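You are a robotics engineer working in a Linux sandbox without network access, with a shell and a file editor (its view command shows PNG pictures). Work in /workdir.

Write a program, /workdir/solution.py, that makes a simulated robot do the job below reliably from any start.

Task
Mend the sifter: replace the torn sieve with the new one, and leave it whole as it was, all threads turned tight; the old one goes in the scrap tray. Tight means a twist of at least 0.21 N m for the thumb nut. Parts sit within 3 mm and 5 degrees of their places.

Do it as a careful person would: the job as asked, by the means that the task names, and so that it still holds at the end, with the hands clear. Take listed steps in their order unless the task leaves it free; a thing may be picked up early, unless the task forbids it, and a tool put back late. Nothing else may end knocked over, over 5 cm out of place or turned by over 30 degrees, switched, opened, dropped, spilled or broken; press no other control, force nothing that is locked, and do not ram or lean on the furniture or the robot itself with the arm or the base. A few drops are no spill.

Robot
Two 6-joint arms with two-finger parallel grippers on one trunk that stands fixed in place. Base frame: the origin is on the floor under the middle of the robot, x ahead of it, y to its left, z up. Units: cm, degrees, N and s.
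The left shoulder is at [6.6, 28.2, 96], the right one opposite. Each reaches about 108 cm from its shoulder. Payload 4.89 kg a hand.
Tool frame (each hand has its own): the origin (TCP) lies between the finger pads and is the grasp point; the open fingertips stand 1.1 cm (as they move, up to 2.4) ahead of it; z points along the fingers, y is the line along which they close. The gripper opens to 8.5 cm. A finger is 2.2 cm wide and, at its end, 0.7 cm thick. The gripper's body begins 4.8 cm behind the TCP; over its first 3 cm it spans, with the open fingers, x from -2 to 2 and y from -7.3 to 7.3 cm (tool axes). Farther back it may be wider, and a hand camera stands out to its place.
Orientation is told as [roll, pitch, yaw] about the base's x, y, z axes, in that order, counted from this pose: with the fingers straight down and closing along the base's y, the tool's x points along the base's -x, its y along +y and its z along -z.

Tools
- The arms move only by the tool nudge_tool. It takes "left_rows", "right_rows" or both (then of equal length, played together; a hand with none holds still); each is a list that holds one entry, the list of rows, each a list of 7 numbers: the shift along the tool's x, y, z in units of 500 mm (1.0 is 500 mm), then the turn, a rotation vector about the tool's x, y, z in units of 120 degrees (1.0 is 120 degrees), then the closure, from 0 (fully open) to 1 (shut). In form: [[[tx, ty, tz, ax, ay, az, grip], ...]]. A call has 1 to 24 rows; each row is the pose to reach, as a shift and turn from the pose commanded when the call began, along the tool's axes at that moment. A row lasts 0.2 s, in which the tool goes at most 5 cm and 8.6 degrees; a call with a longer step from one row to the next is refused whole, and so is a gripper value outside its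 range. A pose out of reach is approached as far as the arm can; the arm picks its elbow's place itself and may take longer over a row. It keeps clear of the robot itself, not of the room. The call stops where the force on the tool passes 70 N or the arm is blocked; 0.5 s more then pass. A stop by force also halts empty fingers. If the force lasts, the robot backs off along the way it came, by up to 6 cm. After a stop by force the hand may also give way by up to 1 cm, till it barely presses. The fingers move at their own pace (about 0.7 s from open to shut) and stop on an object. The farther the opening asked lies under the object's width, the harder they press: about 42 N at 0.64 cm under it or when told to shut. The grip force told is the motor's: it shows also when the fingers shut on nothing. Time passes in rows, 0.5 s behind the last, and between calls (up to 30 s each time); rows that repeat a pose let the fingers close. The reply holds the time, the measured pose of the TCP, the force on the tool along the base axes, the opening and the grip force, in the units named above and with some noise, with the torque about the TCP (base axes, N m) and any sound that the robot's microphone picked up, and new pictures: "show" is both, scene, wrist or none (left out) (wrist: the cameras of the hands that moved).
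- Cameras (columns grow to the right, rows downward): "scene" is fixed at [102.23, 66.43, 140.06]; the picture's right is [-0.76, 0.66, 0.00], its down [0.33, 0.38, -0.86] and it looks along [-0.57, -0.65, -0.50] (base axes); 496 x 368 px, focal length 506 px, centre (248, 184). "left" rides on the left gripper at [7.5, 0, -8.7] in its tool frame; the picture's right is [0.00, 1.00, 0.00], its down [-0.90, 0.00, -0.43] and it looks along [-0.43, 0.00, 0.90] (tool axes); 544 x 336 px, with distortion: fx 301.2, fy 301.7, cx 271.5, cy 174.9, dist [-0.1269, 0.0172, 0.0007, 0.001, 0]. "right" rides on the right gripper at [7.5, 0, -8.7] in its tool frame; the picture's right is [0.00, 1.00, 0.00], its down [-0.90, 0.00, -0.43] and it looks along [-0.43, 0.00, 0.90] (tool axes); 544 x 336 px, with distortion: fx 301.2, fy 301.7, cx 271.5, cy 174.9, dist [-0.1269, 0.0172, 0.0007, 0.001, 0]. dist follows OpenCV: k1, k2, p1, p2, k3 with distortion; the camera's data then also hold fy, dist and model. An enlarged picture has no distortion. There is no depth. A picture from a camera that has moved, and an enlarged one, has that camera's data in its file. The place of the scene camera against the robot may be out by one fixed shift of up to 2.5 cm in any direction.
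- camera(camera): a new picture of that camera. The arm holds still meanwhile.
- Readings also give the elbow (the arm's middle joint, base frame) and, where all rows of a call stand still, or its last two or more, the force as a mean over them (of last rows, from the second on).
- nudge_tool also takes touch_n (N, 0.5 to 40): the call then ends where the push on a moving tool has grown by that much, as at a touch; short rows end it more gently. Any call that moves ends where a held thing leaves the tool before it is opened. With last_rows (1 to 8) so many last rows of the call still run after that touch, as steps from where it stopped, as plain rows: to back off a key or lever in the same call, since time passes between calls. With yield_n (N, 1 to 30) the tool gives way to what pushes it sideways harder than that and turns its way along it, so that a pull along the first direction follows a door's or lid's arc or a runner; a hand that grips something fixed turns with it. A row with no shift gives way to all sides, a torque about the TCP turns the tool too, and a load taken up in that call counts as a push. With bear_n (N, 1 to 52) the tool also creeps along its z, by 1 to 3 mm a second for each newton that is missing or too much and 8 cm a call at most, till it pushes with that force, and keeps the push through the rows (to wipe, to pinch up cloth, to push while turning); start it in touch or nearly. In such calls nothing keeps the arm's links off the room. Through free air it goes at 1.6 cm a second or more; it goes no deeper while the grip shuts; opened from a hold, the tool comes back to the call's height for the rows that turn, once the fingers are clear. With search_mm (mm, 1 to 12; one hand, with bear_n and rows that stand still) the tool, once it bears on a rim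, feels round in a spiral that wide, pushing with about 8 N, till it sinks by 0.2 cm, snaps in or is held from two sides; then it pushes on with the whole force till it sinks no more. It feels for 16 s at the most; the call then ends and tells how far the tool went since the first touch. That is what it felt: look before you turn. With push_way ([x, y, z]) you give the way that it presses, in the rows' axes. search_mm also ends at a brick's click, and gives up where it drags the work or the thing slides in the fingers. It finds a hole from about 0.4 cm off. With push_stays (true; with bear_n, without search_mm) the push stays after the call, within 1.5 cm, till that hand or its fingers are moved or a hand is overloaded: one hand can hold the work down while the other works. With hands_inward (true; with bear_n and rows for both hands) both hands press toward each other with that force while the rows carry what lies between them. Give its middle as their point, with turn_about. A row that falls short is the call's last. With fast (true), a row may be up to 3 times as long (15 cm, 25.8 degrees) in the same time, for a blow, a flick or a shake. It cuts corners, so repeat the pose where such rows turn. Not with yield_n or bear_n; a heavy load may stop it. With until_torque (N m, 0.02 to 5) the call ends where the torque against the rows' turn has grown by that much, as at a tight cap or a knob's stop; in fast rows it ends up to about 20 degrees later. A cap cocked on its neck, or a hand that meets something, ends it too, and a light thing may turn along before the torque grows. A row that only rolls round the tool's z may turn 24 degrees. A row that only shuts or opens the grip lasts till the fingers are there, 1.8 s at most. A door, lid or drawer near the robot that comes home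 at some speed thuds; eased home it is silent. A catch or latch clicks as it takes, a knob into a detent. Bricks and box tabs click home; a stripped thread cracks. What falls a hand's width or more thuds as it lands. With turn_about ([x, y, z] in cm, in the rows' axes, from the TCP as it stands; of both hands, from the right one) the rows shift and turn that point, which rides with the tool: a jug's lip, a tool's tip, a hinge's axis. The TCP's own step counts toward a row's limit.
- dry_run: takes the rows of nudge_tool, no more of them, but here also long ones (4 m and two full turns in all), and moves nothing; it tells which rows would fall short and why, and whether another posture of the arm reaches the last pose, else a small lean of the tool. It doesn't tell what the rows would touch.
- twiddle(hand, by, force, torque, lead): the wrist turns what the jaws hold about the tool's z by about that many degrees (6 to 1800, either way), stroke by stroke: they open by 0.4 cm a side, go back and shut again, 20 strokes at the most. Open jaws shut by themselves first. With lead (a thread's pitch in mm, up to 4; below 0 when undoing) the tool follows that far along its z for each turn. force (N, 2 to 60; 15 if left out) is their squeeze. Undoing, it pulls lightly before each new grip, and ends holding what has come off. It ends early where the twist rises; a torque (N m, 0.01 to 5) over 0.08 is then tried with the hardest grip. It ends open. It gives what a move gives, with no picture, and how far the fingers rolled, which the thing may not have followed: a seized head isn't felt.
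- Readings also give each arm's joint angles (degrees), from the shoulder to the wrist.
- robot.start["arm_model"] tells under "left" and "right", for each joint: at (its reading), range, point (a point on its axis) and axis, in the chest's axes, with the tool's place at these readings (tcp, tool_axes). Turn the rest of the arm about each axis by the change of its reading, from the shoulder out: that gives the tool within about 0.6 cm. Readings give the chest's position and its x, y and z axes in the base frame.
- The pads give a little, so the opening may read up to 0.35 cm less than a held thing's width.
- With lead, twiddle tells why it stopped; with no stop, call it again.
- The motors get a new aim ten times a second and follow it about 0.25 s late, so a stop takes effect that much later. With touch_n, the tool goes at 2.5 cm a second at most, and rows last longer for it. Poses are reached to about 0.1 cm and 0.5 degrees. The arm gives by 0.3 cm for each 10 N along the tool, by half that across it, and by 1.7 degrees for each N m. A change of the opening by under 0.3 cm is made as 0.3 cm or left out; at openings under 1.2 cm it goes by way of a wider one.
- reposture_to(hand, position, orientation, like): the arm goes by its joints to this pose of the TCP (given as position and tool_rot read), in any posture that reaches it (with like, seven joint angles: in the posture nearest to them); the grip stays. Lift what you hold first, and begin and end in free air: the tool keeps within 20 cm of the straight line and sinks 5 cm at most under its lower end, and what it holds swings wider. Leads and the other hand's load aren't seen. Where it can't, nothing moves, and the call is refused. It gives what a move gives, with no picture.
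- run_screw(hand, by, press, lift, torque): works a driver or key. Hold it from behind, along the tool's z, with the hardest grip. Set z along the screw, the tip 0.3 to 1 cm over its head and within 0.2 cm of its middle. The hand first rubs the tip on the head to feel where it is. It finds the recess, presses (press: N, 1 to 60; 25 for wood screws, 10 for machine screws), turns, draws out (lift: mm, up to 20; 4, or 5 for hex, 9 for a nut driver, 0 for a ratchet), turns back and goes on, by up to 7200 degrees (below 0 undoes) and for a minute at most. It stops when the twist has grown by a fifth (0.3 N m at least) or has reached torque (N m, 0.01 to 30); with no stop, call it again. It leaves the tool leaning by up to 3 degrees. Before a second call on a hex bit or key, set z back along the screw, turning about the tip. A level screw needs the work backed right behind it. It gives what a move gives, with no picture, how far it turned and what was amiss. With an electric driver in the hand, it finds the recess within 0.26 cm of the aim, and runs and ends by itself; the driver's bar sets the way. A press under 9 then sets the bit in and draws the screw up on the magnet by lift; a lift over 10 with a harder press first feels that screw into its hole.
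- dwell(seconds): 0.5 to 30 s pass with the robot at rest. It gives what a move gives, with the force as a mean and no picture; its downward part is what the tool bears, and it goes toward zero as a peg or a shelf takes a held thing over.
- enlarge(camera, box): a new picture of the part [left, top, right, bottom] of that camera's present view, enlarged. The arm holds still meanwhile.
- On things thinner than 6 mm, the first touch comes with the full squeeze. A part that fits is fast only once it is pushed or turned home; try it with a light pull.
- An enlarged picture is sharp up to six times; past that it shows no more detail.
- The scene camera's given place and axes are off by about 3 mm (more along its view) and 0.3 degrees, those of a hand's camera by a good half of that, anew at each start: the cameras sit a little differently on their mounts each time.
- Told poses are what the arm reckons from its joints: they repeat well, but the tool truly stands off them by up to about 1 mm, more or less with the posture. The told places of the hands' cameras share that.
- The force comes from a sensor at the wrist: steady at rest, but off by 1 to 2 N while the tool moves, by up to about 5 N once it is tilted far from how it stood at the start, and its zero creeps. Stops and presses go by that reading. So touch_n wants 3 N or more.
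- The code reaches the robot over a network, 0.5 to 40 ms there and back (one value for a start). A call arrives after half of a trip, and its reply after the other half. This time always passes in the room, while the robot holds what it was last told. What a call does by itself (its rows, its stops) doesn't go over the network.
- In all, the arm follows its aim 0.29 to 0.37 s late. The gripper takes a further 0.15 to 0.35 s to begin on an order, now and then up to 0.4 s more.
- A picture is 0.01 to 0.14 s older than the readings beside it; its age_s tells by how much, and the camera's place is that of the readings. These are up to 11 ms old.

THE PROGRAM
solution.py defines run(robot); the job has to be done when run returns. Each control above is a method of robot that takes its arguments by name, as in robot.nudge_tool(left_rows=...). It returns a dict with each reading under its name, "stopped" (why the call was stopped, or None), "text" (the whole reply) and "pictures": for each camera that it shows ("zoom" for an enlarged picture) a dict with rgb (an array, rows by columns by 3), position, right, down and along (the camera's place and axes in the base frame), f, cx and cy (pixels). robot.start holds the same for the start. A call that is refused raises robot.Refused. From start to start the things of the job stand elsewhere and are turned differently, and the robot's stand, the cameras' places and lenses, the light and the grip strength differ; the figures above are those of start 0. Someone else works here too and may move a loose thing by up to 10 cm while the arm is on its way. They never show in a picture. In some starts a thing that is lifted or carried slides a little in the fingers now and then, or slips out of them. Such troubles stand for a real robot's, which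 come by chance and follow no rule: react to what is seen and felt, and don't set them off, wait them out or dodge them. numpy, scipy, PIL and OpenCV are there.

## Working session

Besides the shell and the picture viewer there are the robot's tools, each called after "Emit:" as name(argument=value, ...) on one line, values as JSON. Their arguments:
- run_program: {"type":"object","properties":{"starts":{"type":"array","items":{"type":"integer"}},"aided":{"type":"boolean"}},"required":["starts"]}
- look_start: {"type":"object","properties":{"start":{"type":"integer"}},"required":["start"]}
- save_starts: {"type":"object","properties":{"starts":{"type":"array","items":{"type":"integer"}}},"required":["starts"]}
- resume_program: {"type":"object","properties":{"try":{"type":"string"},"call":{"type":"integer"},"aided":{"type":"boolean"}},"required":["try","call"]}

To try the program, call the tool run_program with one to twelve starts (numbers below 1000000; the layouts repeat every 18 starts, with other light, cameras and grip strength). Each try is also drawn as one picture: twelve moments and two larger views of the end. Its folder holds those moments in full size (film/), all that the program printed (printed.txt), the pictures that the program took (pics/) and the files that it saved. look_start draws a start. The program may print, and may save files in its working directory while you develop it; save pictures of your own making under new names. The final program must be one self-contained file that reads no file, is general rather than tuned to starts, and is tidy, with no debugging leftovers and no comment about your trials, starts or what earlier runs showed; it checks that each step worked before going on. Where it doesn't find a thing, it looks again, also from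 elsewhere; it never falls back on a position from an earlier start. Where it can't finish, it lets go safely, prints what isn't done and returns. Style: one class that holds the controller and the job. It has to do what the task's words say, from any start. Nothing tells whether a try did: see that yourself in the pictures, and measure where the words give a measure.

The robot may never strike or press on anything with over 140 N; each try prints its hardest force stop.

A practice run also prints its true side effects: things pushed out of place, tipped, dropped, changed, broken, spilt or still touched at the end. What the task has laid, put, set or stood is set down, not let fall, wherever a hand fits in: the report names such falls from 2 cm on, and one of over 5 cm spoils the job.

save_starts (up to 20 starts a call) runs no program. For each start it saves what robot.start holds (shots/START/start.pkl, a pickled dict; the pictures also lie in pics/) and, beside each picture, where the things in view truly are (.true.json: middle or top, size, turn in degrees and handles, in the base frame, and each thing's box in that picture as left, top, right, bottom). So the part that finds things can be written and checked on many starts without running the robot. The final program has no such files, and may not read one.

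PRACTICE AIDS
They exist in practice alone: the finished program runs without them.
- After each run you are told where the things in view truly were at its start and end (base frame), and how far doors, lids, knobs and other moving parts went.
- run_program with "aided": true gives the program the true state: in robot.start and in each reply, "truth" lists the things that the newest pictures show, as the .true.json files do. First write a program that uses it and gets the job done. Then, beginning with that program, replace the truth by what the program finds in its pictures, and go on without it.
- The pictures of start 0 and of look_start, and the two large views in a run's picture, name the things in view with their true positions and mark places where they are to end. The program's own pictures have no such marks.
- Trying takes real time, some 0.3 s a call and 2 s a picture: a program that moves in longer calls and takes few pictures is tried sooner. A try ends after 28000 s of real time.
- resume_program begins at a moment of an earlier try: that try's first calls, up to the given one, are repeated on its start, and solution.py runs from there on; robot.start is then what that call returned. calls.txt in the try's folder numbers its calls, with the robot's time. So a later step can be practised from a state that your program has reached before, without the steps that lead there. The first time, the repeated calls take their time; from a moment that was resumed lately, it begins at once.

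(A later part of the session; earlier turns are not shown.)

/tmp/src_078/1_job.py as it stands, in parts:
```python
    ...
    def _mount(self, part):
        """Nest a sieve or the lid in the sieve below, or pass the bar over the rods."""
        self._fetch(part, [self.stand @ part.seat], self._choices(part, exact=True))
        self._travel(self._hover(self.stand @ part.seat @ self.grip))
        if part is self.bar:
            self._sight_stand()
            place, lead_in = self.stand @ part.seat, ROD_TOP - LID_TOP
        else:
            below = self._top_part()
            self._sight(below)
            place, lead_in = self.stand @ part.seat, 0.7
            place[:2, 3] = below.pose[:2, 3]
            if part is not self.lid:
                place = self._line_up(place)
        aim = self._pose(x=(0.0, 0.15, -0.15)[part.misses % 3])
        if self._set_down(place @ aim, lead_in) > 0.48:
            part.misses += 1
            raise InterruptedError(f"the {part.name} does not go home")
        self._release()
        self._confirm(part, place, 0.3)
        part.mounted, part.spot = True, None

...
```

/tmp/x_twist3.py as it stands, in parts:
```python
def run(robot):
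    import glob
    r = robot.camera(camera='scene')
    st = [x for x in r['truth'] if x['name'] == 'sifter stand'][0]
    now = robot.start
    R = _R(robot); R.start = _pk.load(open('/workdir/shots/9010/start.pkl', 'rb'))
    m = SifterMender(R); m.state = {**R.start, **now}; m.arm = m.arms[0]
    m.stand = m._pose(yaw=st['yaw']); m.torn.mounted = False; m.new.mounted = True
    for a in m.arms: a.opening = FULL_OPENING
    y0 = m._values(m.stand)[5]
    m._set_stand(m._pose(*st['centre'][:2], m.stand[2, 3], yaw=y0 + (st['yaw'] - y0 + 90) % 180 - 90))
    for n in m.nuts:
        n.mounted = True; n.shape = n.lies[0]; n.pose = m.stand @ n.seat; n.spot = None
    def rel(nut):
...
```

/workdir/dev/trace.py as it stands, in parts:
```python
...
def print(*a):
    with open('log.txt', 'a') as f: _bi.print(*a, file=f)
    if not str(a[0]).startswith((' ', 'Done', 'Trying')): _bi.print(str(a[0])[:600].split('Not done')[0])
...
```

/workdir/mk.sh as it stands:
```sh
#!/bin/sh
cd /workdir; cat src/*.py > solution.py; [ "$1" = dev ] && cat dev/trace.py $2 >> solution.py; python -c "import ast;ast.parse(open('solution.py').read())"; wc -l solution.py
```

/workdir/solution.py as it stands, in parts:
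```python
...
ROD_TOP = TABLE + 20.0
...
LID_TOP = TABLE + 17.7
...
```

```bash
cd /workdir && python - <<'E'
p='src/1_job.py'; s=open(p).read()
for a,b in (("place, lead_in = self.stand @ part.seat, ROD_TOP - LID_TOP","place, lead_in, slack = self.stand @ part.seat, ROD_TOP - LID_TOP, 1.0"),
            ("place, lead_in = self.stand @ part.seat, 0.7","place, lead_in, slack = self.stand @ part.seat, 0.7, 0.48"),
            ("lead_in) > 0.48:","lead_in) > slack:")):
    assert s.count(a)==1; s=s.replace(a,b)
open(p,'w').write(s)
E
./mk.sh; awk 'length>100' solution.py; cp solution.py /tmp/solution_082.py; rm -rf /tmp/src_082; cp -r src /tmp/src_082
```

```text
1468 solution.py
```

Emit:
run_program(starts=[9024,9025,9026,9027,9028,9029,9030,9031,9032,9033,9034,9035])

```text
start 9024: the program ran to its end; ended at 1111 s after 621 calls; force stops 0; side effects: none; picture: runs/082_start9024/film.png
truly, at the start (base frame, cm): sifter stand middle [74.5, 17.3, 86.0], turned -101.0 degrees; sieve pan middle [74.5, 17.3, 79.7], turned -101.0 degrees; blue sieve middle [74.5, 17.3, 82.9], turned -101.0 degrees; new sieve middle [66.9, 40.7, 77.9], turned -91.0 degrees; red sieve middle [74.5, 17.3, 89.3], turned -101.0 degrees; sieve lid middle [74.5, 17.3, 92.2], turned -101.0 degrees; clamp bar middle [74.5, 17.3, 94.4], turned -101.0 degrees; thumb nut middle [76.0, 25.2, 95.9], turned -101.0 degrees; thumb nut middle [73.0, 9.5, 95.9], turned -101.0 degrees; torn sieve middle [74.5, 17.3, 86.1], turned -101.0 degrees; scrap tray top [101.1, -5.0, 76.4], turned -45.0 degrees
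truly, at the end (base frame, cm): sifter stand middle [74.3, 17.3, 86.0], turned -101.0 degrees; sieve pan middle [74.2, 17.3, 79.7], turned -101.0 degrees; blue sieve middle [74.2, 17.3, 82.9], turned -101.0 degrees; new sieve middle [74.2, 17.3, 86.1], turned -12.0 degrees; red sieve middle [74.2, 17.3, 89.3], turned -102.0 degrees; sieve lid middle [74.2, 17.4, 92.2], turned -101.0 degrees; clamp bar middle [74.3, 17.4, 94.4], turned -101.0 degrees; thumb nut middle [75.8, 25.2, 95.9], turned -19.0 degrees; thumb nut middle [72.8, 9.5, 95.9], turned -20.0 degrees; torn sieve middle [101.2, -5.9, 78.3], turned -137.0 degrees; scrap tray top [101.1, -5.0, 76.4], turned -45.0 degrees
Done: find the sifter, the new sieve and the tray
Done: unscrew the first nut
Done: unscrew the second nut
Done: take off the clamp bar
Done: take off the lid
Done: take off the upper sieve
Done: put the torn sieve in the tray
Done: put on the new sieve
Trying again to put on the upper sieve: the upper sieve does not go home
Trying again to put on the upper sieve: the upper sieve does not go home
Done: put on the upper sieve
Done: put on the lid
Done: put on the clamp bar
Done: screw on the first nut
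Done: screw on the second nut
Done: retighten the first nut
Done: retighten the second nut

start 9025: the program ran to its end; ended at 1027 s after 580 calls; force stops 0; side effects: none; picture: runs/082_start9025/film.png
truly, at the start (base frame, cm): sifter stand middle [80.9, 12.7, 86.0], turned -100.0 degrees; sieve pan middle [80.9, 12.7, 79.7], turned -100.0 degrees; blue sieve middle [80.9, 12.7, 82.9], turned -100.0 degrees; new sieve middle [61.4, 25.7, 77.9], turned -5.0 degrees; red sieve middle [80.9, 12.7, 89.3], turned -100.0 degrees; sieve lid middle [80.9, 12.7, 92.2], turned -100.0 degrees; clamp bar middle [80.9, 12.7, 94.4], turned -100.0 degrees; thumb nut middle [82.3, 20.6, 95.9], turned -100.0 degrees; thumb nut middle [79.5, 4.8, 95.9], turned -100.0 degrees; torn sieve middle [80.9, 12.7, 86.1], turned -100.0 degrees; scrap tray top [101.1, -5.0, 76.4], turned -45.0 degrees
truly, at the end (base frame, cm): sifter stand middle [80.9, 12.7, 86.0], turned -101.0 degrees; sieve pan middle [80.8, 12.6, 79.7], turned -101.0 degrees; blue sieve middle [80.8, 12.6, 82.9], turned -101.0 degrees; new sieve middle [80.8, 12.6, 86.1], turned 79.0 degrees; red sieve middle [80.8, 12.6, 89.3], turned -101.0 degrees; sieve lid middle [80.8, 12.6, 92.2], turned -95.0 degrees; clamp bar middle [80.9, 12.6, 94.5], turned -101.0 degrees; thumb nut middle [82.5, 20.5, 95.9], turned -22.0 degrees; thumb nut middle [79.4, 4.8, 96.0], turned 3.0 degrees; torn sieve middle [100.9, -4.9, 78.3], turned -155.0 degrees
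Done: find the sifter, the new sieve and the tray
Done: unscrew the first nut
Done: unscrew the second nut
Done: take off the clamp bar
Done: take off the lid
Done: take off the upper sieve
Done: put the torn sieve in the tray
Done: put on the new sieve
Done: put on the upper sieve
Done: put on the lid
Done: put on the clamp bar
Done: screw on the first nut
Done: screw on the second nut
Done: retighten the first nut
Done: retighten the second nut

start 9026: the program ran to its end; ended at 986 s after 562 calls; force stops 0; side effects: none; picture: runs/082_start9026/film.png
truly, at the start (base frame, cm): sifter stand middle [64.7, 14.8, 86.0], turned 3.0 degrees; sieve pan middle [64.7, 14.8, 79.7], turned 3.0 degrees; blue sieve middle [64.7, 14.8, 82.9], turned 3.0 degrees; new sieve middle [42.6, 26.3, 77.9], turned -178.0 degrees; red sieve middle [64.7, 14.8, 89.3], turned 3.0 degrees; sieve lid middle [64.7, 14.8, 92.2], turned 3.0 degrees; clamp bar middle [64.7, 14.8, 94.4], turned 3.0 degrees; thumb nut middle [56.7, 14.3, 95.9], turned 3.0 degrees; thumb nut middle [72.6, 15.2, 95.9], turned 3.0 degrees; torn sieve middle [64.7, 14.8, 86.1], turned 3.0 degrees; scrap tray top [79.9, -5.0, 76.4], turned -45.0 degrees; scrap tray middle [79.9, -5.0, 77.5], turned -45.0 degrees
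truly, at the end (base frame, cm): sifter stand middle [64.8, 14.9, 86.0], turned 2.0 degrees; sieve pan middle [64.8, 14.9, 79.7], turned 2.0 degrees; blue sieve middle [64.8, 14.9, 82.9], turned 2.0 degrees; new sieve middle [64.8, 14.9, 86.1], turned -178.0 degrees; red sieve middle [64.8, 14.9, 89.3], turned 2.0 degrees; sieve lid middle [64.8, 15.0, 92.2], turned 26.0 degrees; clamp bar middle [64.8, 14.8, 94.4], turned 2.0 degrees; thumb nut middle [56.8, 14.6, 95.9], turned 83.0 degrees; thumb nut middle [72.8, 15.2, 95.9], turned 82.0 degrees; torn sieve middle [79.6, -5.1, 78.3], turned -15.0 degrees; scrap tray top [79.9, -5.0, 76.4], turned -45.0 degrees
Done: find the sifter, the new sieve and the tray
Done: unscrew the first nut
Done: unscrew the second nut
Done: take off the clamp bar
Done: take off the lid
Done: take off the upper sieve
Done: put the torn sieve in the tray
Done: put on the new sieve
Done: put on the upper sieve
Trying again to put on the lid: the lid has slipped out of the fingers
Done: put on the lid
Done: put on the clamp bar
Done: screw on the first nut
Done: screw on the second nut
Done: retighten the first nut
Done: retighten the second nut

start 9027: the program ran to its end; ended at 1067 s after 597 calls; force stops 0; side effects: none; picture: runs/082_start9027/film.png
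truly, at the start (base frame, cm): sifter stand middle [86.1, 20.0, 86.0], turned -79.0 degrees; sieve pan middle [86.1, 20.0, 79.7], turned -79.0 degrees; blue sieve middle [86.1, 20.0, 82.9], turned -79.0 degrees; new sieve middle [66.0, 31.1, 77.9], turned 165.0 degrees; red sieve middle [86.1, 20.0, 89.3], turned -79.0 degrees; sieve lid middle [86.1, 20.0, 92.2], turned -79.0 degrees; clamp bar middle [86.1, 20.0, 94.4], turned -79.0 degrees; thumb nut middle [84.5, 27.9, 95.9], turned -79.0 degrees; thumb nut middle [87.6, 12.2, 95.9], turned -79.0 degrees; torn sieve middle [86.1, 20.0, 86.1], turned -79.0 degrees; scrap tray top [94.0, -5.0, 76.4], turned -45.0 degrees
truly, at the end (base frame, cm): sifter stand middle [86.0, 20.2, 86.0], turned -80.0 degrees; sieve pan middle [85.9, 20.3, 79.7], turned -80.0 degrees; blue sieve middle [85.9, 20.3, 82.9], turned -80.0 degrees; new sieve middle [85.9, 20.3, 86.1], turned 85.0 degrees; red sieve middle [85.9, 20.3, 89.3], turned -80.0 degrees; sieve lid middle [85.9, 20.3, 92.2], turned -79.0 degrees; clamp bar middle [86.0, 20.3, 94.4], turned -80.0 degrees; thumb nut middle [84.6, 28.1, 95.9], turned -5.0 degrees; thumb nut middle [87.4, 12.3, 95.9], turned 2.0 degrees; torn sieve middle [94.2, -5.3, 78.3], turned -64.0 degrees
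Done: find the sifter, the new sieve and the tray
Done: unscrew the first nut
Done: unscrew the second nut
Done: take off the clamp bar
Done: take off the lid
Done: take off the upper sieve
Done: put the torn sieve in the tray
Done: put on the new sieve
Done: put on the upper sieve
Done: put on the lid
Done: put on the clamp bar
Done: screw on the first nut
Done: screw on the second nut
Done: retighten the first nut
Done: retighten the second nut

start 9028: the program ran to its end; ended at 959 s after 541 calls; force stops 0; side effects: none; picture: runs/082_start9028/film.png
truly, at the start (base frame, cm): sifter stand middle [68.3, 19.0, 86.0], turned -4.0 degrees; sieve pan middle [68.3, 19.0, 79.7], turned -4.0 degrees; blue sieve middle [68.3, 19.0, 82.9], turned -4.0 degrees; new sieve middle [58.0, 35.9, 77.9], turned -125.0 degrees; red sieve middle [68.3, 19.0, 89.3], turned -4.0 degrees; sieve lid middle [68.3, 19.0, 92.2], turned -4.0 degrees; clamp bar middle [68.3, 19.0, 94.4], turned -4.0 degrees; thumb nut middle [60.3, 19.6, 95.9], turned -4.0 degrees; thumb nut middle [76.3, 18.4, 95.9], turned -4.0 degrees; torn sieve middle [68.3, 19.0, 86.1], turned -4.0 degrees; scrap tray top [83.4, -1.4, 76.4], turned -45.0 degrees
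truly, at the end (base frame, cm): sifter stand middle [68.2, 19.0, 86.0], turned -5.0 degrees; sieve pan middle [68.2, 18.9, 79.7], turned -4.0 degrees; blue sieve middle [68.2, 18.9, 82.9], turned -4.0 degrees; new sieve middle [68.2, 18.9, 86.1], turned -124.0 degrees; red sieve middle [68.2, 18.9, 89.3], turned -5.0 degrees; sieve lid middle [68.2, 18.8, 92.2], turned -7.0 degrees; clamp bar middle [68.3, 19.0, 94.4], turned -5.0 degrees; thumb nut middle [60.3, 19.6, 95.9], turned 75.0 degrees; thumb nut middle [76.2, 18.3, 95.9], turned 75.0 degrees; torn sieve middle [83.3, -1.5, 78.3], turned -25.0 degrees; scrap tray top [83.4, -1.4, 76.4], turned -45.0 degrees
Done: find the sifter, the new sieve and the tray
Done: unscrew the first nut
Done: unscrew the second nut
Done: take off the clamp bar
Done: take off the lid
Done: take off the upper sieve
Done: put the torn sieve in the tray
Done: put on the new sieve
Done: put on the upper sieve
Done: put on the lid
Done: put on the clamp bar
Done: screw on the first nut
Done: screw on the second nut
Done: retighten the first nut
Done: retighten the second nut

start 9029: the program ran to its end; ended at 1355 s after 677 calls; force stops 0; side effects: none; picture: runs/082_start9029/film.png
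truly, at the start (base frame, cm): sifter stand middle [76.6, -0.6, 86.0], turned -30.0 degrees; sieve pan middle [76.6, -0.6, 79.7], turned -30.0 degrees; blue sieve middle [76.6, -0.6, 82.9], turned -30.0 degrees; new sieve middle [55.2, 19.7, 77.9], turned 25.0 degrees; red sieve middle [76.6, -0.6, 89.3], turned -30.0 degrees; sieve lid middle [76.6, -0.6, 92.2], turned -30.0 degrees; clamp bar middle [76.6, -0.6, 94.4], turned -30.0 degrees; thumb nut middle [69.7, 3.4, 95.9], turned -30.0 degrees; thumb nut middle [83.6, -4.7, 95.9], turned -30.0 degrees; torn sieve middle [76.6, -0.6, 86.1], turned -30.0 degrees; scrap tray top [94.0, -19.1, 76.4], turned -45.0 degrees
truly, at the end (base frame, cm): sifter stand middle [76.9, -1.2, 86.0], turned -34.0 degrees; sieve pan middle [76.8, -1.3, 79.7], turned -34.0 degrees; blue sieve middle [76.8, -1.3, 82.9], turned -34.0 degrees; new sieve middle [76.8, -1.3, 86.1], turned -4.0 degrees; red sieve middle [76.8, -1.3, 89.3], turned -34.0 degrees; sieve lid middle [76.8, -1.4, 92.2], turned -34.0 degrees; clamp bar middle [76.9, -1.2, 94.4], turned -34.0 degrees; thumb nut middle [70.2, 3.2, 95.9], turned 43.0 degrees; thumb nut middle [83.5, -5.7, 95.9], turned 52.0 degrees; torn sieve middle [93.7, -19.4, 78.3], turned -14.0 degrees; scrap tray top [94.0, -19.1, 76.4], turned -45.0 degrees
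Done: find the sifter, the new sieve and the tray
Done: unscrew the first nut
Done: unscrew the second nut
Done: take off the clamp bar
Done: take off the lid
Done: take off the upper sieve
Done: put the torn sieve in the tray
Done: put on the new sieve
Done: put on the upper sieve
Trying again to put on the lid: the lid is not where it was
Done: put on the lid
Done: put on the clamp bar
Done: screw on the first nut
Trying again to screw on the second nut: the second nut has slipped out of the fingers
Trying again to screw on the second nut: the second nut has slipped out of the fingers
Trying again to screw on the second nut: the second nut had to be turned over
Trying again to screw on the second nut: the second nut had to be turned over
Trying again to screw on the second nut: the second nut has slipped out of the fingers
Done: screw on the second nut
Done: retighten the first nut
Done: retighten the second nut

start 9030: the program ran to its end; ended at 1012 s after 562 calls; force stops 0; side effects: none; picture: runs/082_start9030/film.png
truly, at the start (base frame, cm): sifter stand middle [75.9, 15.8, 86.0], turned -59.0 degrees; sieve pan middle [75.9, 15.8, 79.7], turned -59.0 degrees; blue sieve middle [75.9, 15.8, 82.9], turned -59.0 degrees; new sieve middle [63.8, 34.9, 77.9], turned -14.0 degrees; red sieve middle [75.9, 15.8, 89.3], turned -59.0 degrees; sieve lid middle [75.9, 15.8, 92.2], turned -59.0 degrees; clamp bar middle [75.9, 15.8, 94.4], turned -59.0 degrees; thumb nut middle [71.7, 22.7, 95.9], turned -59.0 degrees; thumb nut middle [80.0, 9.0, 95.9], turned -59.0 degrees; torn sieve middle [75.9, 15.8, 86.1], turned -59.0 degrees; scrap tray top [94.0, -12.0, 76.4], turned -45.0 degrees
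truly, at the end (base frame, cm): sifter stand middle [75.9, 16.0, 86.0], turned -59.0 degrees; sieve pan middle [75.9, 15.9, 79.7], turned -60.0 degrees; blue sieve middle [75.9, 16.0, 82.9], turned -60.0 degrees; new sieve middle [75.9, 16.0, 86.1], turned -75.0 degrees; red sieve middle [75.9, 16.0, 89.3], turned -60.0 degrees; sieve lid middle [76.0, 16.0, 92.2], turned -64.0 degrees; clamp bar middle [75.9, 16.0, 94.5], turned -60.0 degrees; thumb nut middle [71.8, 22.9, 96.0], turned 42.0 degrees; thumb nut middle [80.1, 9.2, 96.0], turned 43.0 degrees; torn sieve middle [93.9, -12.1, 78.3], turned -106.0 degrees; scrap tray top [94.0, -12.0, 76.4], turned -45.0 degrees
Done: find the sifter, the new sieve and the tray
Done: unscrew the first nut
Done: unscrew the second nut
Done: take off the clamp bar
Done: take off the lid
Done: take off the upper sieve
Done: put the torn sieve in the tray
Done: put on the new sieve
Done: put on the upper sieve
Done: put on the lid
Done: put on the clamp bar
Done: screw on the first nut
Done: screw on the second nut
Done: retighten the first nut
Done: retighten the second nut

start 9031: the program ran to its end; ended at 986 s after 572 calls; force stops 0; side effects: none; picture: runs/082_start9031/film.png
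truly, at the start (base frame, cm): sifter stand middle [69.8, -0.8, 86.0], turned -80.0 degrees; sieve pan middle [69.8, -0.8, 79.7], turned -80.0 degrees; blue sieve middle [69.8, -0.8, 82.9], turned -80.0 degrees; new sieve middle [54.5, 25.2, 77.9], turned 78.0 degrees; red sieve middle [69.8, -0.8, 89.3], turned -80.0 degrees; sieve lid middle [69.8, -0.8, 92.2], turned -80.0 degrees; clamp bar middle [69.8, -0.8, 94.4], turned -80.0 degrees; thumb nut middle [68.3, 7.0, 95.9], turned -80.0 degrees; thumb nut middle [71.2, -8.7, 95.9], turned -80.0 degrees; torn sieve middle [69.8, -0.8, 86.1], turned -80.0 degrees; scrap tray top [90.5, -15.6, 76.4], turned -45.0 degrees
truly, at the end (base frame, cm): sifter stand middle [69.9, -0.8, 86.0], turned -81.0 degrees; sieve pan middle [70.0, -0.8, 79.7], turned -82.0 degrees; blue sieve middle [70.0, -0.8, 82.9], turned -82.0 degrees; new sieve middle [70.0, -0.8, 86.1], turned -7.0 degrees; red sieve middle [70.0, -0.8, 89.3], turned -82.0 degrees; sieve lid middle [70.1, -0.8, 92.2], turned -87.0 degrees; clamp bar middle [70.0, -0.7, 94.4], turned -81.0 degrees; thumb nut middle [68.7, 7.1, 95.9], turned -3.0 degrees; thumb nut middle [71.2, -8.7, 95.9], turned -7.0 degrees; torn sieve middle [90.4, -15.7, 78.3], turned 13.0 degrees; scrap tray top [90.5, -15.6, 76.4], turned -45.0 degrees
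Done: find the sifter, the new sieve and the tray
Done: unscrew the first nut
Done: unscrew the second nut
Done: take off the clamp bar
Done: take off the lid
Done: take off the upper sieve
Done: put the torn sieve in the tray
Done: put on the new sieve
Done: put on the upper sieve
Done: put on the lid
Done: put on the clamp bar
Done: screw on the first nut
Done: screw on the second nut
Done: retighten the first nut
Done: retighten the second nut

start 9032: the program ran to its end; ended at 986 s after 568 calls; force stops 0; side effects: none; picture: runs/082_start9032/film.png
truly, at the start (base frame, cm): sifter stand middle [77.5, 10.8, 86.0], turned -86.0 degrees; sieve pan middle [77.5, 10.8, 79.7], turned -86.0 degrees; blue sieve middle [77.5, 10.8, 82.9], turned -86.0 degrees; new sieve middle [63.2, 28.4, 77.9], turned 38.0 degrees; red sieve middle [77.5, 10.8, 89.3], turned -86.0 degrees; sieve lid middle [77.5, 10.8, 92.2], turned -86.0 degrees; clamp bar middle [77.5, 10.8, 94.4], turned -86.0 degrees; thumb nut middle [77.1, 18.8, 95.9], turned -86.0 degrees; thumb nut middle [78.0, 2.8, 95.9], turned -86.0 degrees; torn sieve middle [77.5, 10.8, 86.1], turned -86.0 degrees; scrap tray top [87.0, -12.0, 76.4], turned -45.0 degrees
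truly, at the end (base frame, cm): sifter stand middle [77.5, 11.0, 86.0], turned -89.0 degrees; sieve pan middle [77.4, 11.0, 79.7], turned -89.0 degrees; blue sieve middle [77.4, 11.0, 82.9], turned -89.0 degrees; new sieve middle [77.4, 11.0, 86.1], turned 46.0 degrees; red sieve middle [77.4, 11.0, 89.3], turned -89.0 degrees; sieve lid middle [77.4, 11.1, 92.2], turned -89.0 degrees; clamp bar middle [77.5, 11.0, 94.4], turned -89.0 degrees; thumb nut middle [77.3, 19.0, 95.9], turned -14.0 degrees; thumb nut middle [77.6, 3.0, 95.9], turned -4.0 degrees; torn sieve middle [86.9, -12.1, 78.3], turned -126.0 degrees; scrap tray top [87.0, -12.0, 76.4], turned -45.0 degrees
Done: find the sifter, the new sieve and the tray
Done: unscrew the first nut
Done: unscrew the second nut
Done: take off the clamp bar
Done: take off the lid
Done: take off the upper sieve
Done: put the torn sieve in the tray
Done: put on the new sieve
Done: put on the upper sieve
Done: put on the lid
Done: put on the clamp bar
Done: screw on the first nut
Done: screw on the second nut
Done: retighten the first nut
Done: retighten the second nut

start 9033: the program ran to its end; ended at 1006 s after 573 calls; force stops 0; side effects: none; picture: runs/082_start9033/film.png
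truly, at the start (base frame, cm): sifter stand middle [72.0, 5.2, 86.0], turned -81.0 degrees; sieve pan middle [72.0, 5.2, 79.7], turned -81.0 degrees; blue sieve middle [72.0, 5.2, 82.9], turned -81.0 degrees; new sieve middle [57.8, 24.4, 77.9], turned 155.0 degrees; red sieve middle [72.0, 5.2, 89.3], turned -81.0 degrees; sieve lid middle [72.0, 5.2, 92.2], turned -81.0 degrees; clamp bar middle [72.0, 5.2, 94.4], turned -81.0 degrees; thumb nut middle [70.7, 13.1, 95.9], turned -81.0 degrees; thumb nut middle [73.3, -2.7, 95.9], turned -81.0 degrees; torn sieve middle [72.0, 5.2, 86.1], turned -81.0 degrees; scrap tray top [94.0, -12.0, 76.4], turned -45.0 degrees
truly, at the end (base frame, cm): sifter stand middle [71.9, 5.4, 86.0], turned -83.0 degrees; sieve pan middle [71.9, 5.5, 79.7], turned -83.0 degrees; blue sieve middle [71.9, 5.5, 82.9], turned -83.0 degrees; new sieve middle [71.9, 5.5, 86.1], turned 67.0 degrees; red sieve middle [71.9, 5.5, 89.3], turned -83.0 degrees; sieve lid middle [71.9, 5.5, 92.2], turned -83.0 degrees; clamp bar middle [71.9, 5.4, 94.4], turned -83.0 degrees; thumb nut middle [70.9, 13.3, 95.9], turned 1.0 degrees; thumb nut middle [73.0, -2.5, 95.9], turned 0.0 degrees; torn sieve middle [93.8, -11.9, 78.3], turned -75.0 degrees; scrap tray top [94.0, -12.0, 76.4], turned -45.0 degrees
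Done: find the sifter, the new sieve and the tray
Done: unscrew the first nut
Done: unscrew the second nut
Done: take off the clamp bar
Done: take off the lid
Done: take off the upper sieve
Done: put the torn sieve in the tray
Done: put on the new sieve
Done: put on the upper sieve
Done: put on the lid
Done: put on the clamp bar
Done: screw on the first nut
Done: screw on the second nut
Done: retighten the first nut
Done: retighten the second nut

start 9034: the program ran to its end; ended at 1006 s after 568 calls; force stops 0; side effects: none; picture: runs/082_start9034/film.png
truly, at the start (base frame, cm): sifter stand middle [64.6, 2.9, 86.0], turned -18.0 degrees; sieve pan middle [64.6, 2.9, 79.7], turned -18.0 degrees; blue sieve middle [64.6, 2.9, 82.9], turned -18.0 degrees; new sieve middle [56.8, 32.6, 77.9], turned -139.0 degrees; red sieve middle [64.6, 2.9, 89.3], turned -18.0 degrees; sieve lid middle [64.6, 2.9, 92.2], turned -18.0 degrees; clamp bar middle [64.6, 2.9, 94.4], turned -18.0 degrees; thumb nut middle [57.0, 5.3, 95.9], turned -18.0 degrees; thumb nut middle [72.2, 0.5, 95.9], turned -18.0 degrees; torn sieve middle [64.6, 2.9, 86.1], turned -18.0 degrees; scrap tray top [83.4, -8.5, 76.4], turned -45.0 degrees
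truly, at the end (base frame, cm): sifter stand middle [64.9, 2.7, 86.0], turned -18.0 degrees; sieve pan middle [64.8, 2.6, 79.7], turned -18.0 degrees; blue sieve middle [64.8, 2.6, 82.9], turned -18.0 degrees; new sieve middle [64.8, 2.6, 86.1], turned -155.0 degrees; red sieve middle [64.8, 2.6, 89.3], turned -20.0 degrees; sieve lid middle [64.8, 2.6, 92.2], turned -18.0 degrees; clamp bar middle [64.9, 2.7, 94.4], turned -18.0 degrees; thumb nut middle [57.2, 5.1, 95.9], turned 62.0 degrees; thumb nut middle [72.5, 0.3, 95.9], turned 64.0 degrees; torn sieve middle [83.1, -8.5, 78.3], turned -96.0 degrees; scrap tray top [83.4, -8.5, 76.4], turned -45.0 degrees
Done: find the sifter, the new sieve and the tray
Done: unscrew the first nut
Done: unscrew the second nut
Done: take off the clamp bar
Done: take off the lid
Done: take off the upper sieve
Done: put the torn sieve in the tray
Done: put on the new sieve
Done: put on the upper sieve
Done: put on the lid
Done: put on the clamp bar
Done: screw on the first nut
Done: screw on the second nut
Done: retighten the first nut
Done: retighten the second nut

start 9035: the program ran to its end; ended at 1425 s after 740 calls; force stops 0; side effects: none; picture: runs/082_start9035/film.png
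truly, at the start (base frame, cm): sifter stand middle [79.7, 4.4, 86.0], turned -51.0 degrees; sieve pan middle [79.7, 4.4, 79.7], turned -51.0 degrees; blue sieve middle [79.7, 4.4, 82.9], turned -51.0 degrees; new sieve middle [82.7, 24.7, 77.9], turned 7.0 degrees; red sieve middle [79.7, 4.4, 89.3], turned -51.0 degrees; sieve lid middle [79.7, 4.4, 92.2], turned -51.0 degrees; clamp bar middle [79.7, 4.4, 94.4], turned -51.0 degrees; thumb nut middle [74.6, 10.6, 95.9], turned -51.0 degrees; thumb nut middle [84.7, -1.8, 95.9], turned -51.0 degrees; torn sieve middle [79.7, 4.4, 86.1], turned -51.0 degrees; scrap tray top [101.1, -12.0, 76.4], turned -45.0 degrees
truly, at the end (base frame, cm): sifter stand middle [80.2, 3.2, 86.0], turned -45.0 degrees; sieve pan middle [80.2, 3.3, 79.7], turned -45.0 degrees; blue sieve middle [80.2, 3.3, 82.9], turned -44.0 degrees; new sieve middle [80.2, 3.3, 86.1], turned -44.0 degrees; red sieve middle [80.2, 3.3, 89.3], turned -44.0 degrees; sieve lid middle [80.2, 3.2, 92.2], turned -45.0 degrees; clamp bar middle [80.2, 3.2, 94.4], turned -45.0 degrees; thumb nut middle [74.6, 8.9, 95.9], turned 33.0 degrees; thumb nut middle [85.8, -2.4, 95.9], turned 22.0 degrees; torn sieve middle [100.7, -11.8, 78.3], turned 158.0 degrees; scrap tray top [101.1, -12.0, 76.4], turned -45.0 degrees
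Done: find the sifter, the new sieve and the tray
Done: unscrew the first nut
Done: unscrew the second nut
Done: take off the clamp bar
Done: take off the lid
Done: take off the upper sieve
Trying again to put the torn sieve in the tray: the torn sieve lies too askew in the fingers
Trying again to put the torn sieve in the tray: the sieve does not reach the floor of the tray
Trying again to put the torn sieve in the tray: the sieve does not reach the floor of the tray
Done: put the torn sieve in the tray
Done: put on the new sieve
Done: put on the upper sieve
Done: put on the lid
Done: put on the clamp bar
Done: screw on the first nut
Done: screw on the second nut
Done: retighten the first nut
Done: retighten the second nut
```

View /workdir/runs/082_start9024/film.png

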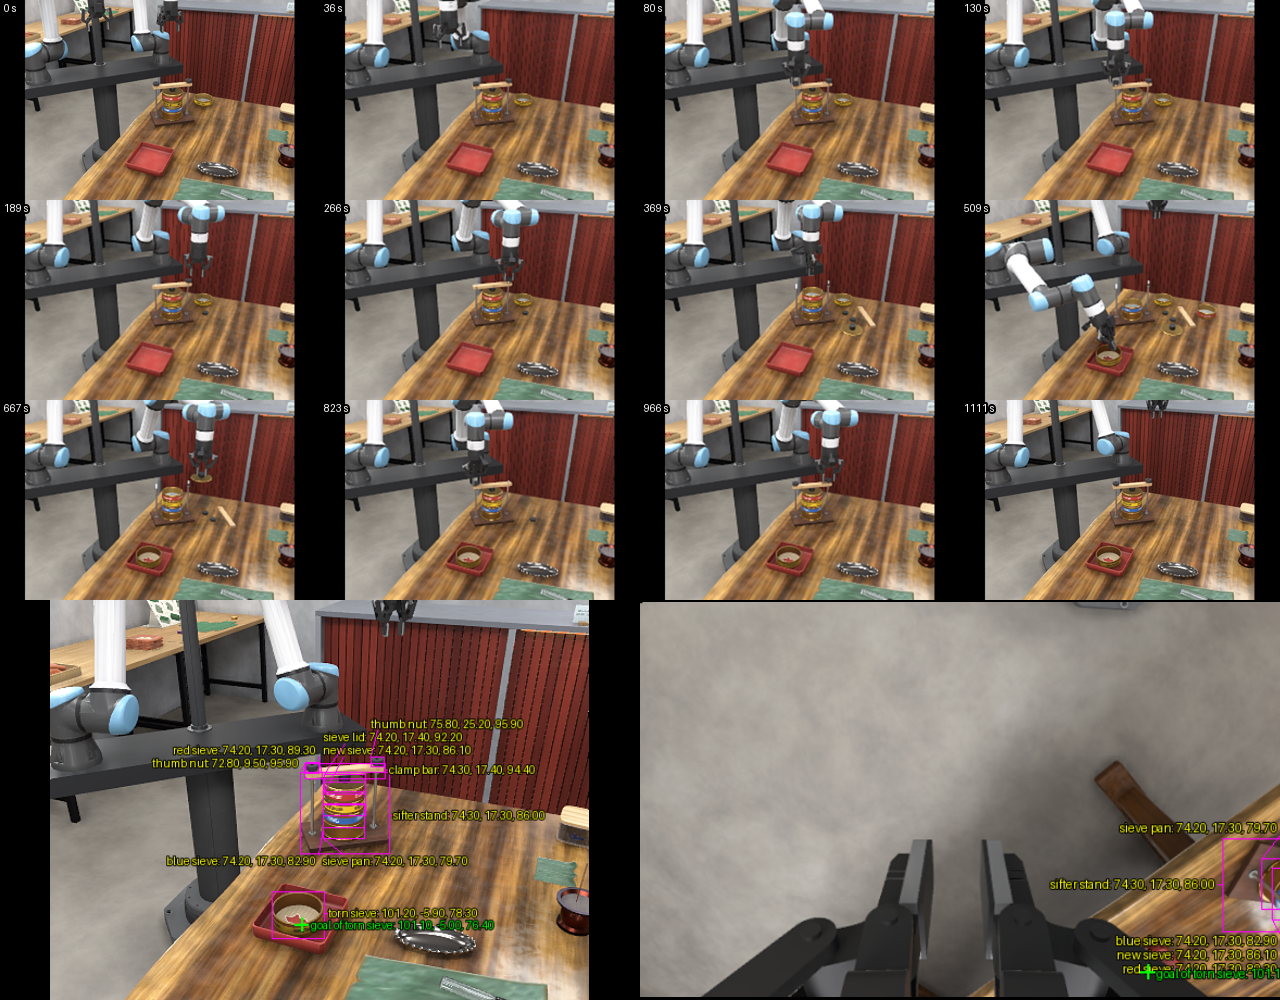

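View /workdir/runs/082_start9029/film.png

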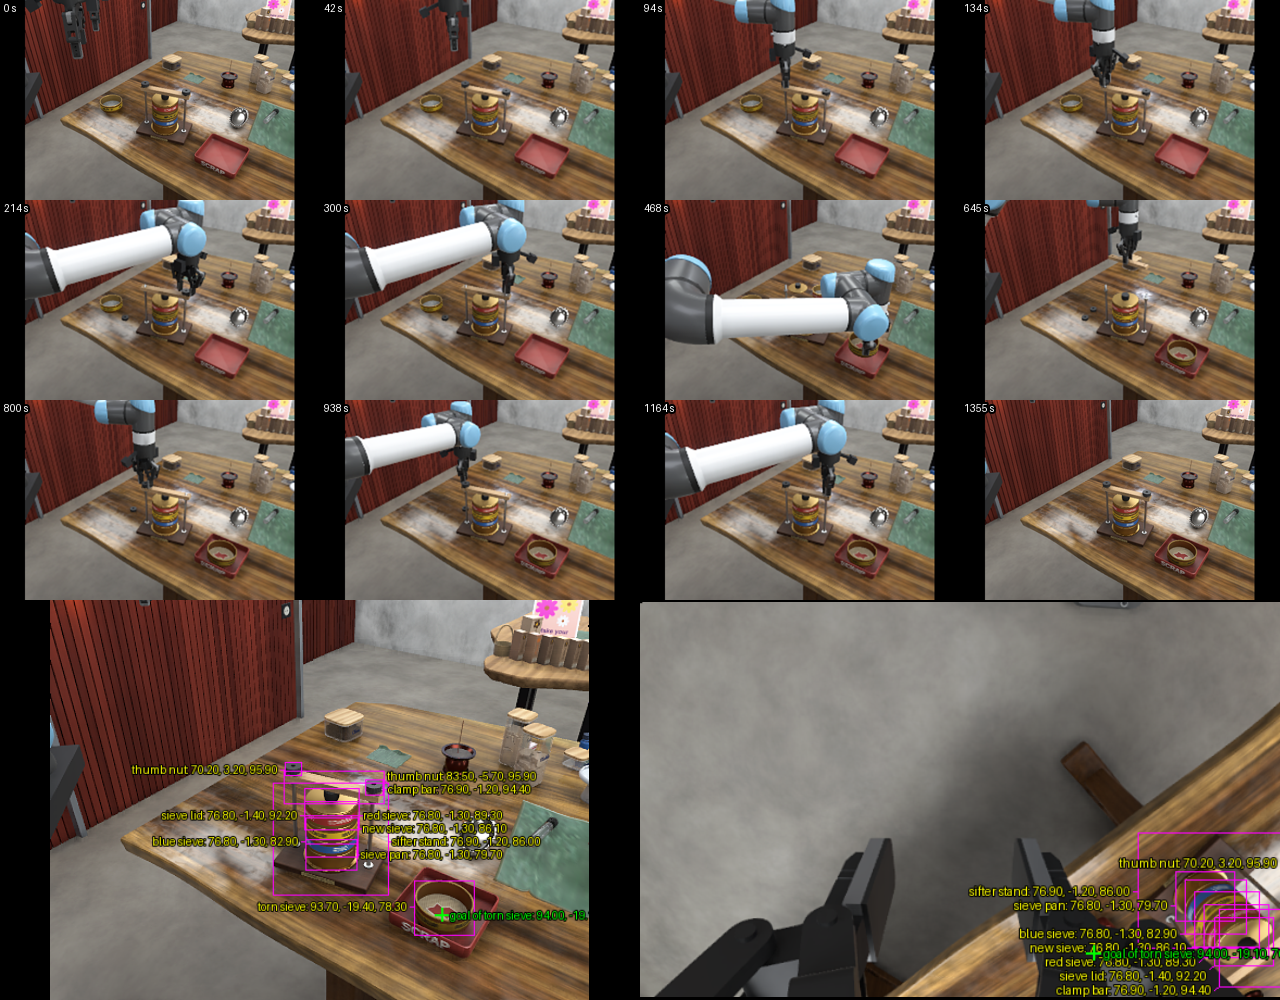

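Emit:
save_starts(starts=[9035,9029])

```text
shots/9035: start.pkl, pics/000_scene.true.json, pics/000_right.true.json, pics/000_left.true.json
shots/9029: start.pkl, pics/000_scene.true.json, pics/000_right.true.json, pics/000_left.true.json
```

```bash
cd /workdir && sed 's#shots/9010#shots/9035#' /tmp/x_twist3.py > /tmp/x_t.py && ./mk.sh dev /tmp/x_t.py; tail -qn1 runs/082_start9035/calls.txt runs/082_start9029/calls.txt
```

```text
1600 solution.py
740 1425.2 s nudge_tool
677 1355.0 s nudge_tool
```

Emit:
resume_program(try="082_start9035", call=740, aided=true)

```text
start 9035: the program ran to its end; ended at 1608 s after 169 calls; force stops 0; side effects: none; picture: runs/084_start9035/film.png
truly, at the start (base frame, cm): sifter stand middle [79.7, 4.4, 86.0], turned -51.0 degrees; sieve pan middle [79.7, 4.4, 79.7], turned -51.0 degrees; blue sieve middle [79.7, 4.4, 82.9], turned -51.0 degrees; new sieve middle [82.7, 24.7, 77.9], turned 7.0 degrees; red sieve middle [79.7, 4.4, 89.3], turned -51.0 degrees; sieve lid middle [79.7, 4.4, 92.2], turned -51.0 degrees; clamp bar middle [79.7, 4.4, 94.4], turned -51.0 degrees; thumb nut middle [74.6, 10.6, 95.9], turned -51.0 degrees; thumb nut middle [84.7, -1.8, 95.9], turned -51.0 degrees; torn sieve middle [79.7, 4.4, 86.1], turned -51.0 degrees; scrap tray top [101.1, -12.0, 76.4], turned -45.0 degrees
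truly, at the end (base frame, cm): sifter stand middle [80.2, 3.3, 86.0], turned -46.0 degrees; sieve pan middle [80.2, 3.3, 79.7], turned -45.0 degrees; blue sieve middle [80.2, 3.3, 82.9], turned -45.0 degrees; new sieve middle [80.2, 3.3, 86.1], turned -45.0 degrees; red sieve middle [80.2, 3.3, 89.3], turned -45.0 degrees; sieve lid middle [80.2, 3.3, 92.2], turned -45.0 degrees; clamp bar middle [80.2, 3.2, 94.4], turned -46.0 degrees; thumb nut middle [74.6, 9.0, 95.9], turned 30.0 degrees; thumb nut middle [85.8, -2.5, 95.9], turned 20.0 degrees; torn sieve middle [100.7, -11.8, 78.3], turned 158.0 degrees; scrap tray top [101.1, -12.0, 76.4], turned -45.0 degrees; scrap tray middle [101.1, -12.0, 77.5], turned -45.0 degrees; oval steel dish middle [116.9, 8.7, 76.8], turned 53.0 degrees
first nut end=0 (stand -45) loosened +0
  thr 0.12 pre 0.05 hand -0 True rel +0 stand -45 T -0.05
  thr 0.17 pre 0.13 hand 0 True rel +0 stand -46 T 0.03
  thr 0.21 pre 0.07 hand -0 True rel +0 stand -46 T -0.05
  thr 0.26 pre 0.07 hand -0 True rel +0 stand -46 T -0.09
  thr 0.30 pre 0.01 hand -0 True rel +0 stand -46 T 0.06
  thr 0.34 pre 0.03 hand -1 True rel -1 stand -46 T -0.21
  thr 0.42 pre 0.03 hand -1 True rel -2 stand -46 T -0.17
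second nut end=0 (stand -46) loosened +0
  thr 0.12 pre -0.01 hand -1 True rel +0 stand -46 T -0.18
  thr 0.17 pre -0.02 hand -1 True rel +0 stand -46 T -0.21
  thr 0.21 pre 0.05 hand -0 True rel +0 stand -46 T -0.13
  thr 0.26 pre 0.06 hand -1 True rel +0 stand -46 T -0.20
  thr 0.30 pre -0.04 hand -14 True rel -1 stand -46 T -0.09
  thr 0.34 pre -0.02 hand -2 True rel -1 stand -46 T -0.16
  thr 0.42 pre -0.02 hand -2 True rel -2 stand -46 T -0.21
```

```bash
cd /workdir && sed 's#shots/9010#shots/9029#' /tmp/x_twist3.py > /tmp/x_t.py && ./mk.sh dev /tmp/x_t.py
```

```text
1600 solution.py
```

Emit:
resume_program(try="082_start9029", call=677, aided=true)

```text
start 9029: the program ran to its end; ended at 1538 s after 169 calls; force stops 0; side effects: none; picture: runs/085_start9029/film.png
truly, at the start (base frame, cm): sifter stand middle [76.6, -0.6, 86.0], turned -30.0 degrees; sieve pan middle [76.6, -0.6, 79.7], turned -30.0 degrees; blue sieve middle [76.6, -0.6, 82.9], turned -30.0 degrees; new sieve middle [55.2, 19.7, 77.9], turned 25.0 degrees; red sieve middle [76.6, -0.6, 89.3], turned -30.0 degrees; sieve lid middle [76.6, -0.6, 92.2], turned -30.0 degrees; clamp bar middle [76.6, -0.6, 94.4], turned -30.0 degrees; thumb nut middle [69.7, 3.4, 95.9], turned -30.0 degrees; thumb nut middle [83.6, -4.7, 95.9], turned -30.0 degrees; torn sieve middle [76.6, -0.6, 86.1], turned -30.0 degrees; scrap tray top [94.0, -19.1, 76.4], turned -45.0 degrees
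truly, at the end (base frame, cm): sifter stand middle [77.2, -1.3, 86.0], turned -37.0 degrees; sieve pan middle [77.2, -1.3, 79.7], turned -37.0 degrees; blue sieve middle [77.2, -1.3, 82.9], turned -37.0 degrees; new sieve middle [77.2, -1.4, 86.1], turned -7.0 degrees; red sieve middle [77.2, -1.4, 89.3], turned -37.0 degrees; sieve lid middle [77.1, -1.4, 92.2], turned -37.0 degrees; clamp bar middle [77.2, -1.3, 94.4], turned -37.0 degrees; thumb nut middle [70.8, 3.5, 95.9], turned 39.0 degrees; thumb nut middle [83.6, -6.1, 95.9], turned 50.0 degrees; torn sieve middle [93.7, -19.4, 78.3], turned -14.0 degrees; scrap tray top [94.0, -19.1, 76.4], turned -45.0 degrees; scrap tray middle [94.0, -19.1, 77.5], turned -45.0 degrees; oval steel dish middle [109.8, 1.6, 76.8], turned 53.0 degrees
first nut end=0 (stand -34) loosened +0
  thr 0.12 pre -0.04 hand -1 True rel +0 stand -34 T -0.27
  thr 0.17 pre -0.09 hand -1 True rel +0 stand -34 T -0.31
  thr 0.21 pre 0.01 hand -1 True rel +0 stand -34 T -0.26
  thr 0.26 pre -0.01 hand -6 True rel +0 stand -34 T -0.05
  thr 0.30 pre -0.10 hand -2 True rel +0 stand -34 T -0.35
  thr 0.34 pre -0.05 hand -1 True rel +0 stand -34 T -0.16
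  thr 0.42 pre -0.02 hand -1 True rel -1 stand -34 T -0.19
second nut end=0 (stand -34) loosened -1
  thr 0.12 pre -0.05 hand -1 True rel -1 stand -34 T -0.39
  thr 0.17 pre -0.01 hand -1 True rel +0 stand -35 T -0.18
  thr 0.21 pre -0.04 hand -6 True rel +0 stand -35 T -0.21
  thr 0.26 pre 0.09 hand -1 True rel +0 stand -36 T -0.21
  thr 0.30 pre 0.00 hand -1 True rel +0 stand -36 T -0.17
  thr 0.34 pre 0.06 hand -1 True rel +0 stand -36 T -0.24
  thr 0.42 pre 0.06 hand -1 True rel +0 stand -37 T -0.23
```

```bash
cd /workdir && ./mk.sh && cmp solution.py /tmp/solution_082.py && echo clean
```

```text
1468 solution.py
clean
```

```bash
cd /workdir && python - <<'E'
import glob,re,numpy as np
R={}
for f in glob.glob('runs/*/log.txt'):
    v=[int(m[1]) for m in re.finditer(r'close_on\(\w+ nut 0\.00\).* w\S+/(\d+)',open(f).read())]
    if len(v)>=2: R[f.split('start')[1].split('/')[0]]=float(np.median(v))
print(len(R),sorted(R.items(),key=lambda kv:kv[1])[:14], max(R.values()))
E
```

```text
139 [('8019', 31.5), ('8027', 32.0), ('3013', 32.0), ('4013', 32.0), ('4018', 32.5), ('3014', 32.5), ('115', 33.0), ('5006', 33.0), ('3031', 33.0), ('3012', 33.0), ('3042', 33.0), ('4006', 33.0), ('8031', 33.0), ('3016', 33.0)] 45.0
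```

```bash
cd /workdir && ./mk.sh dev
```

```text
1561 solution.py
```

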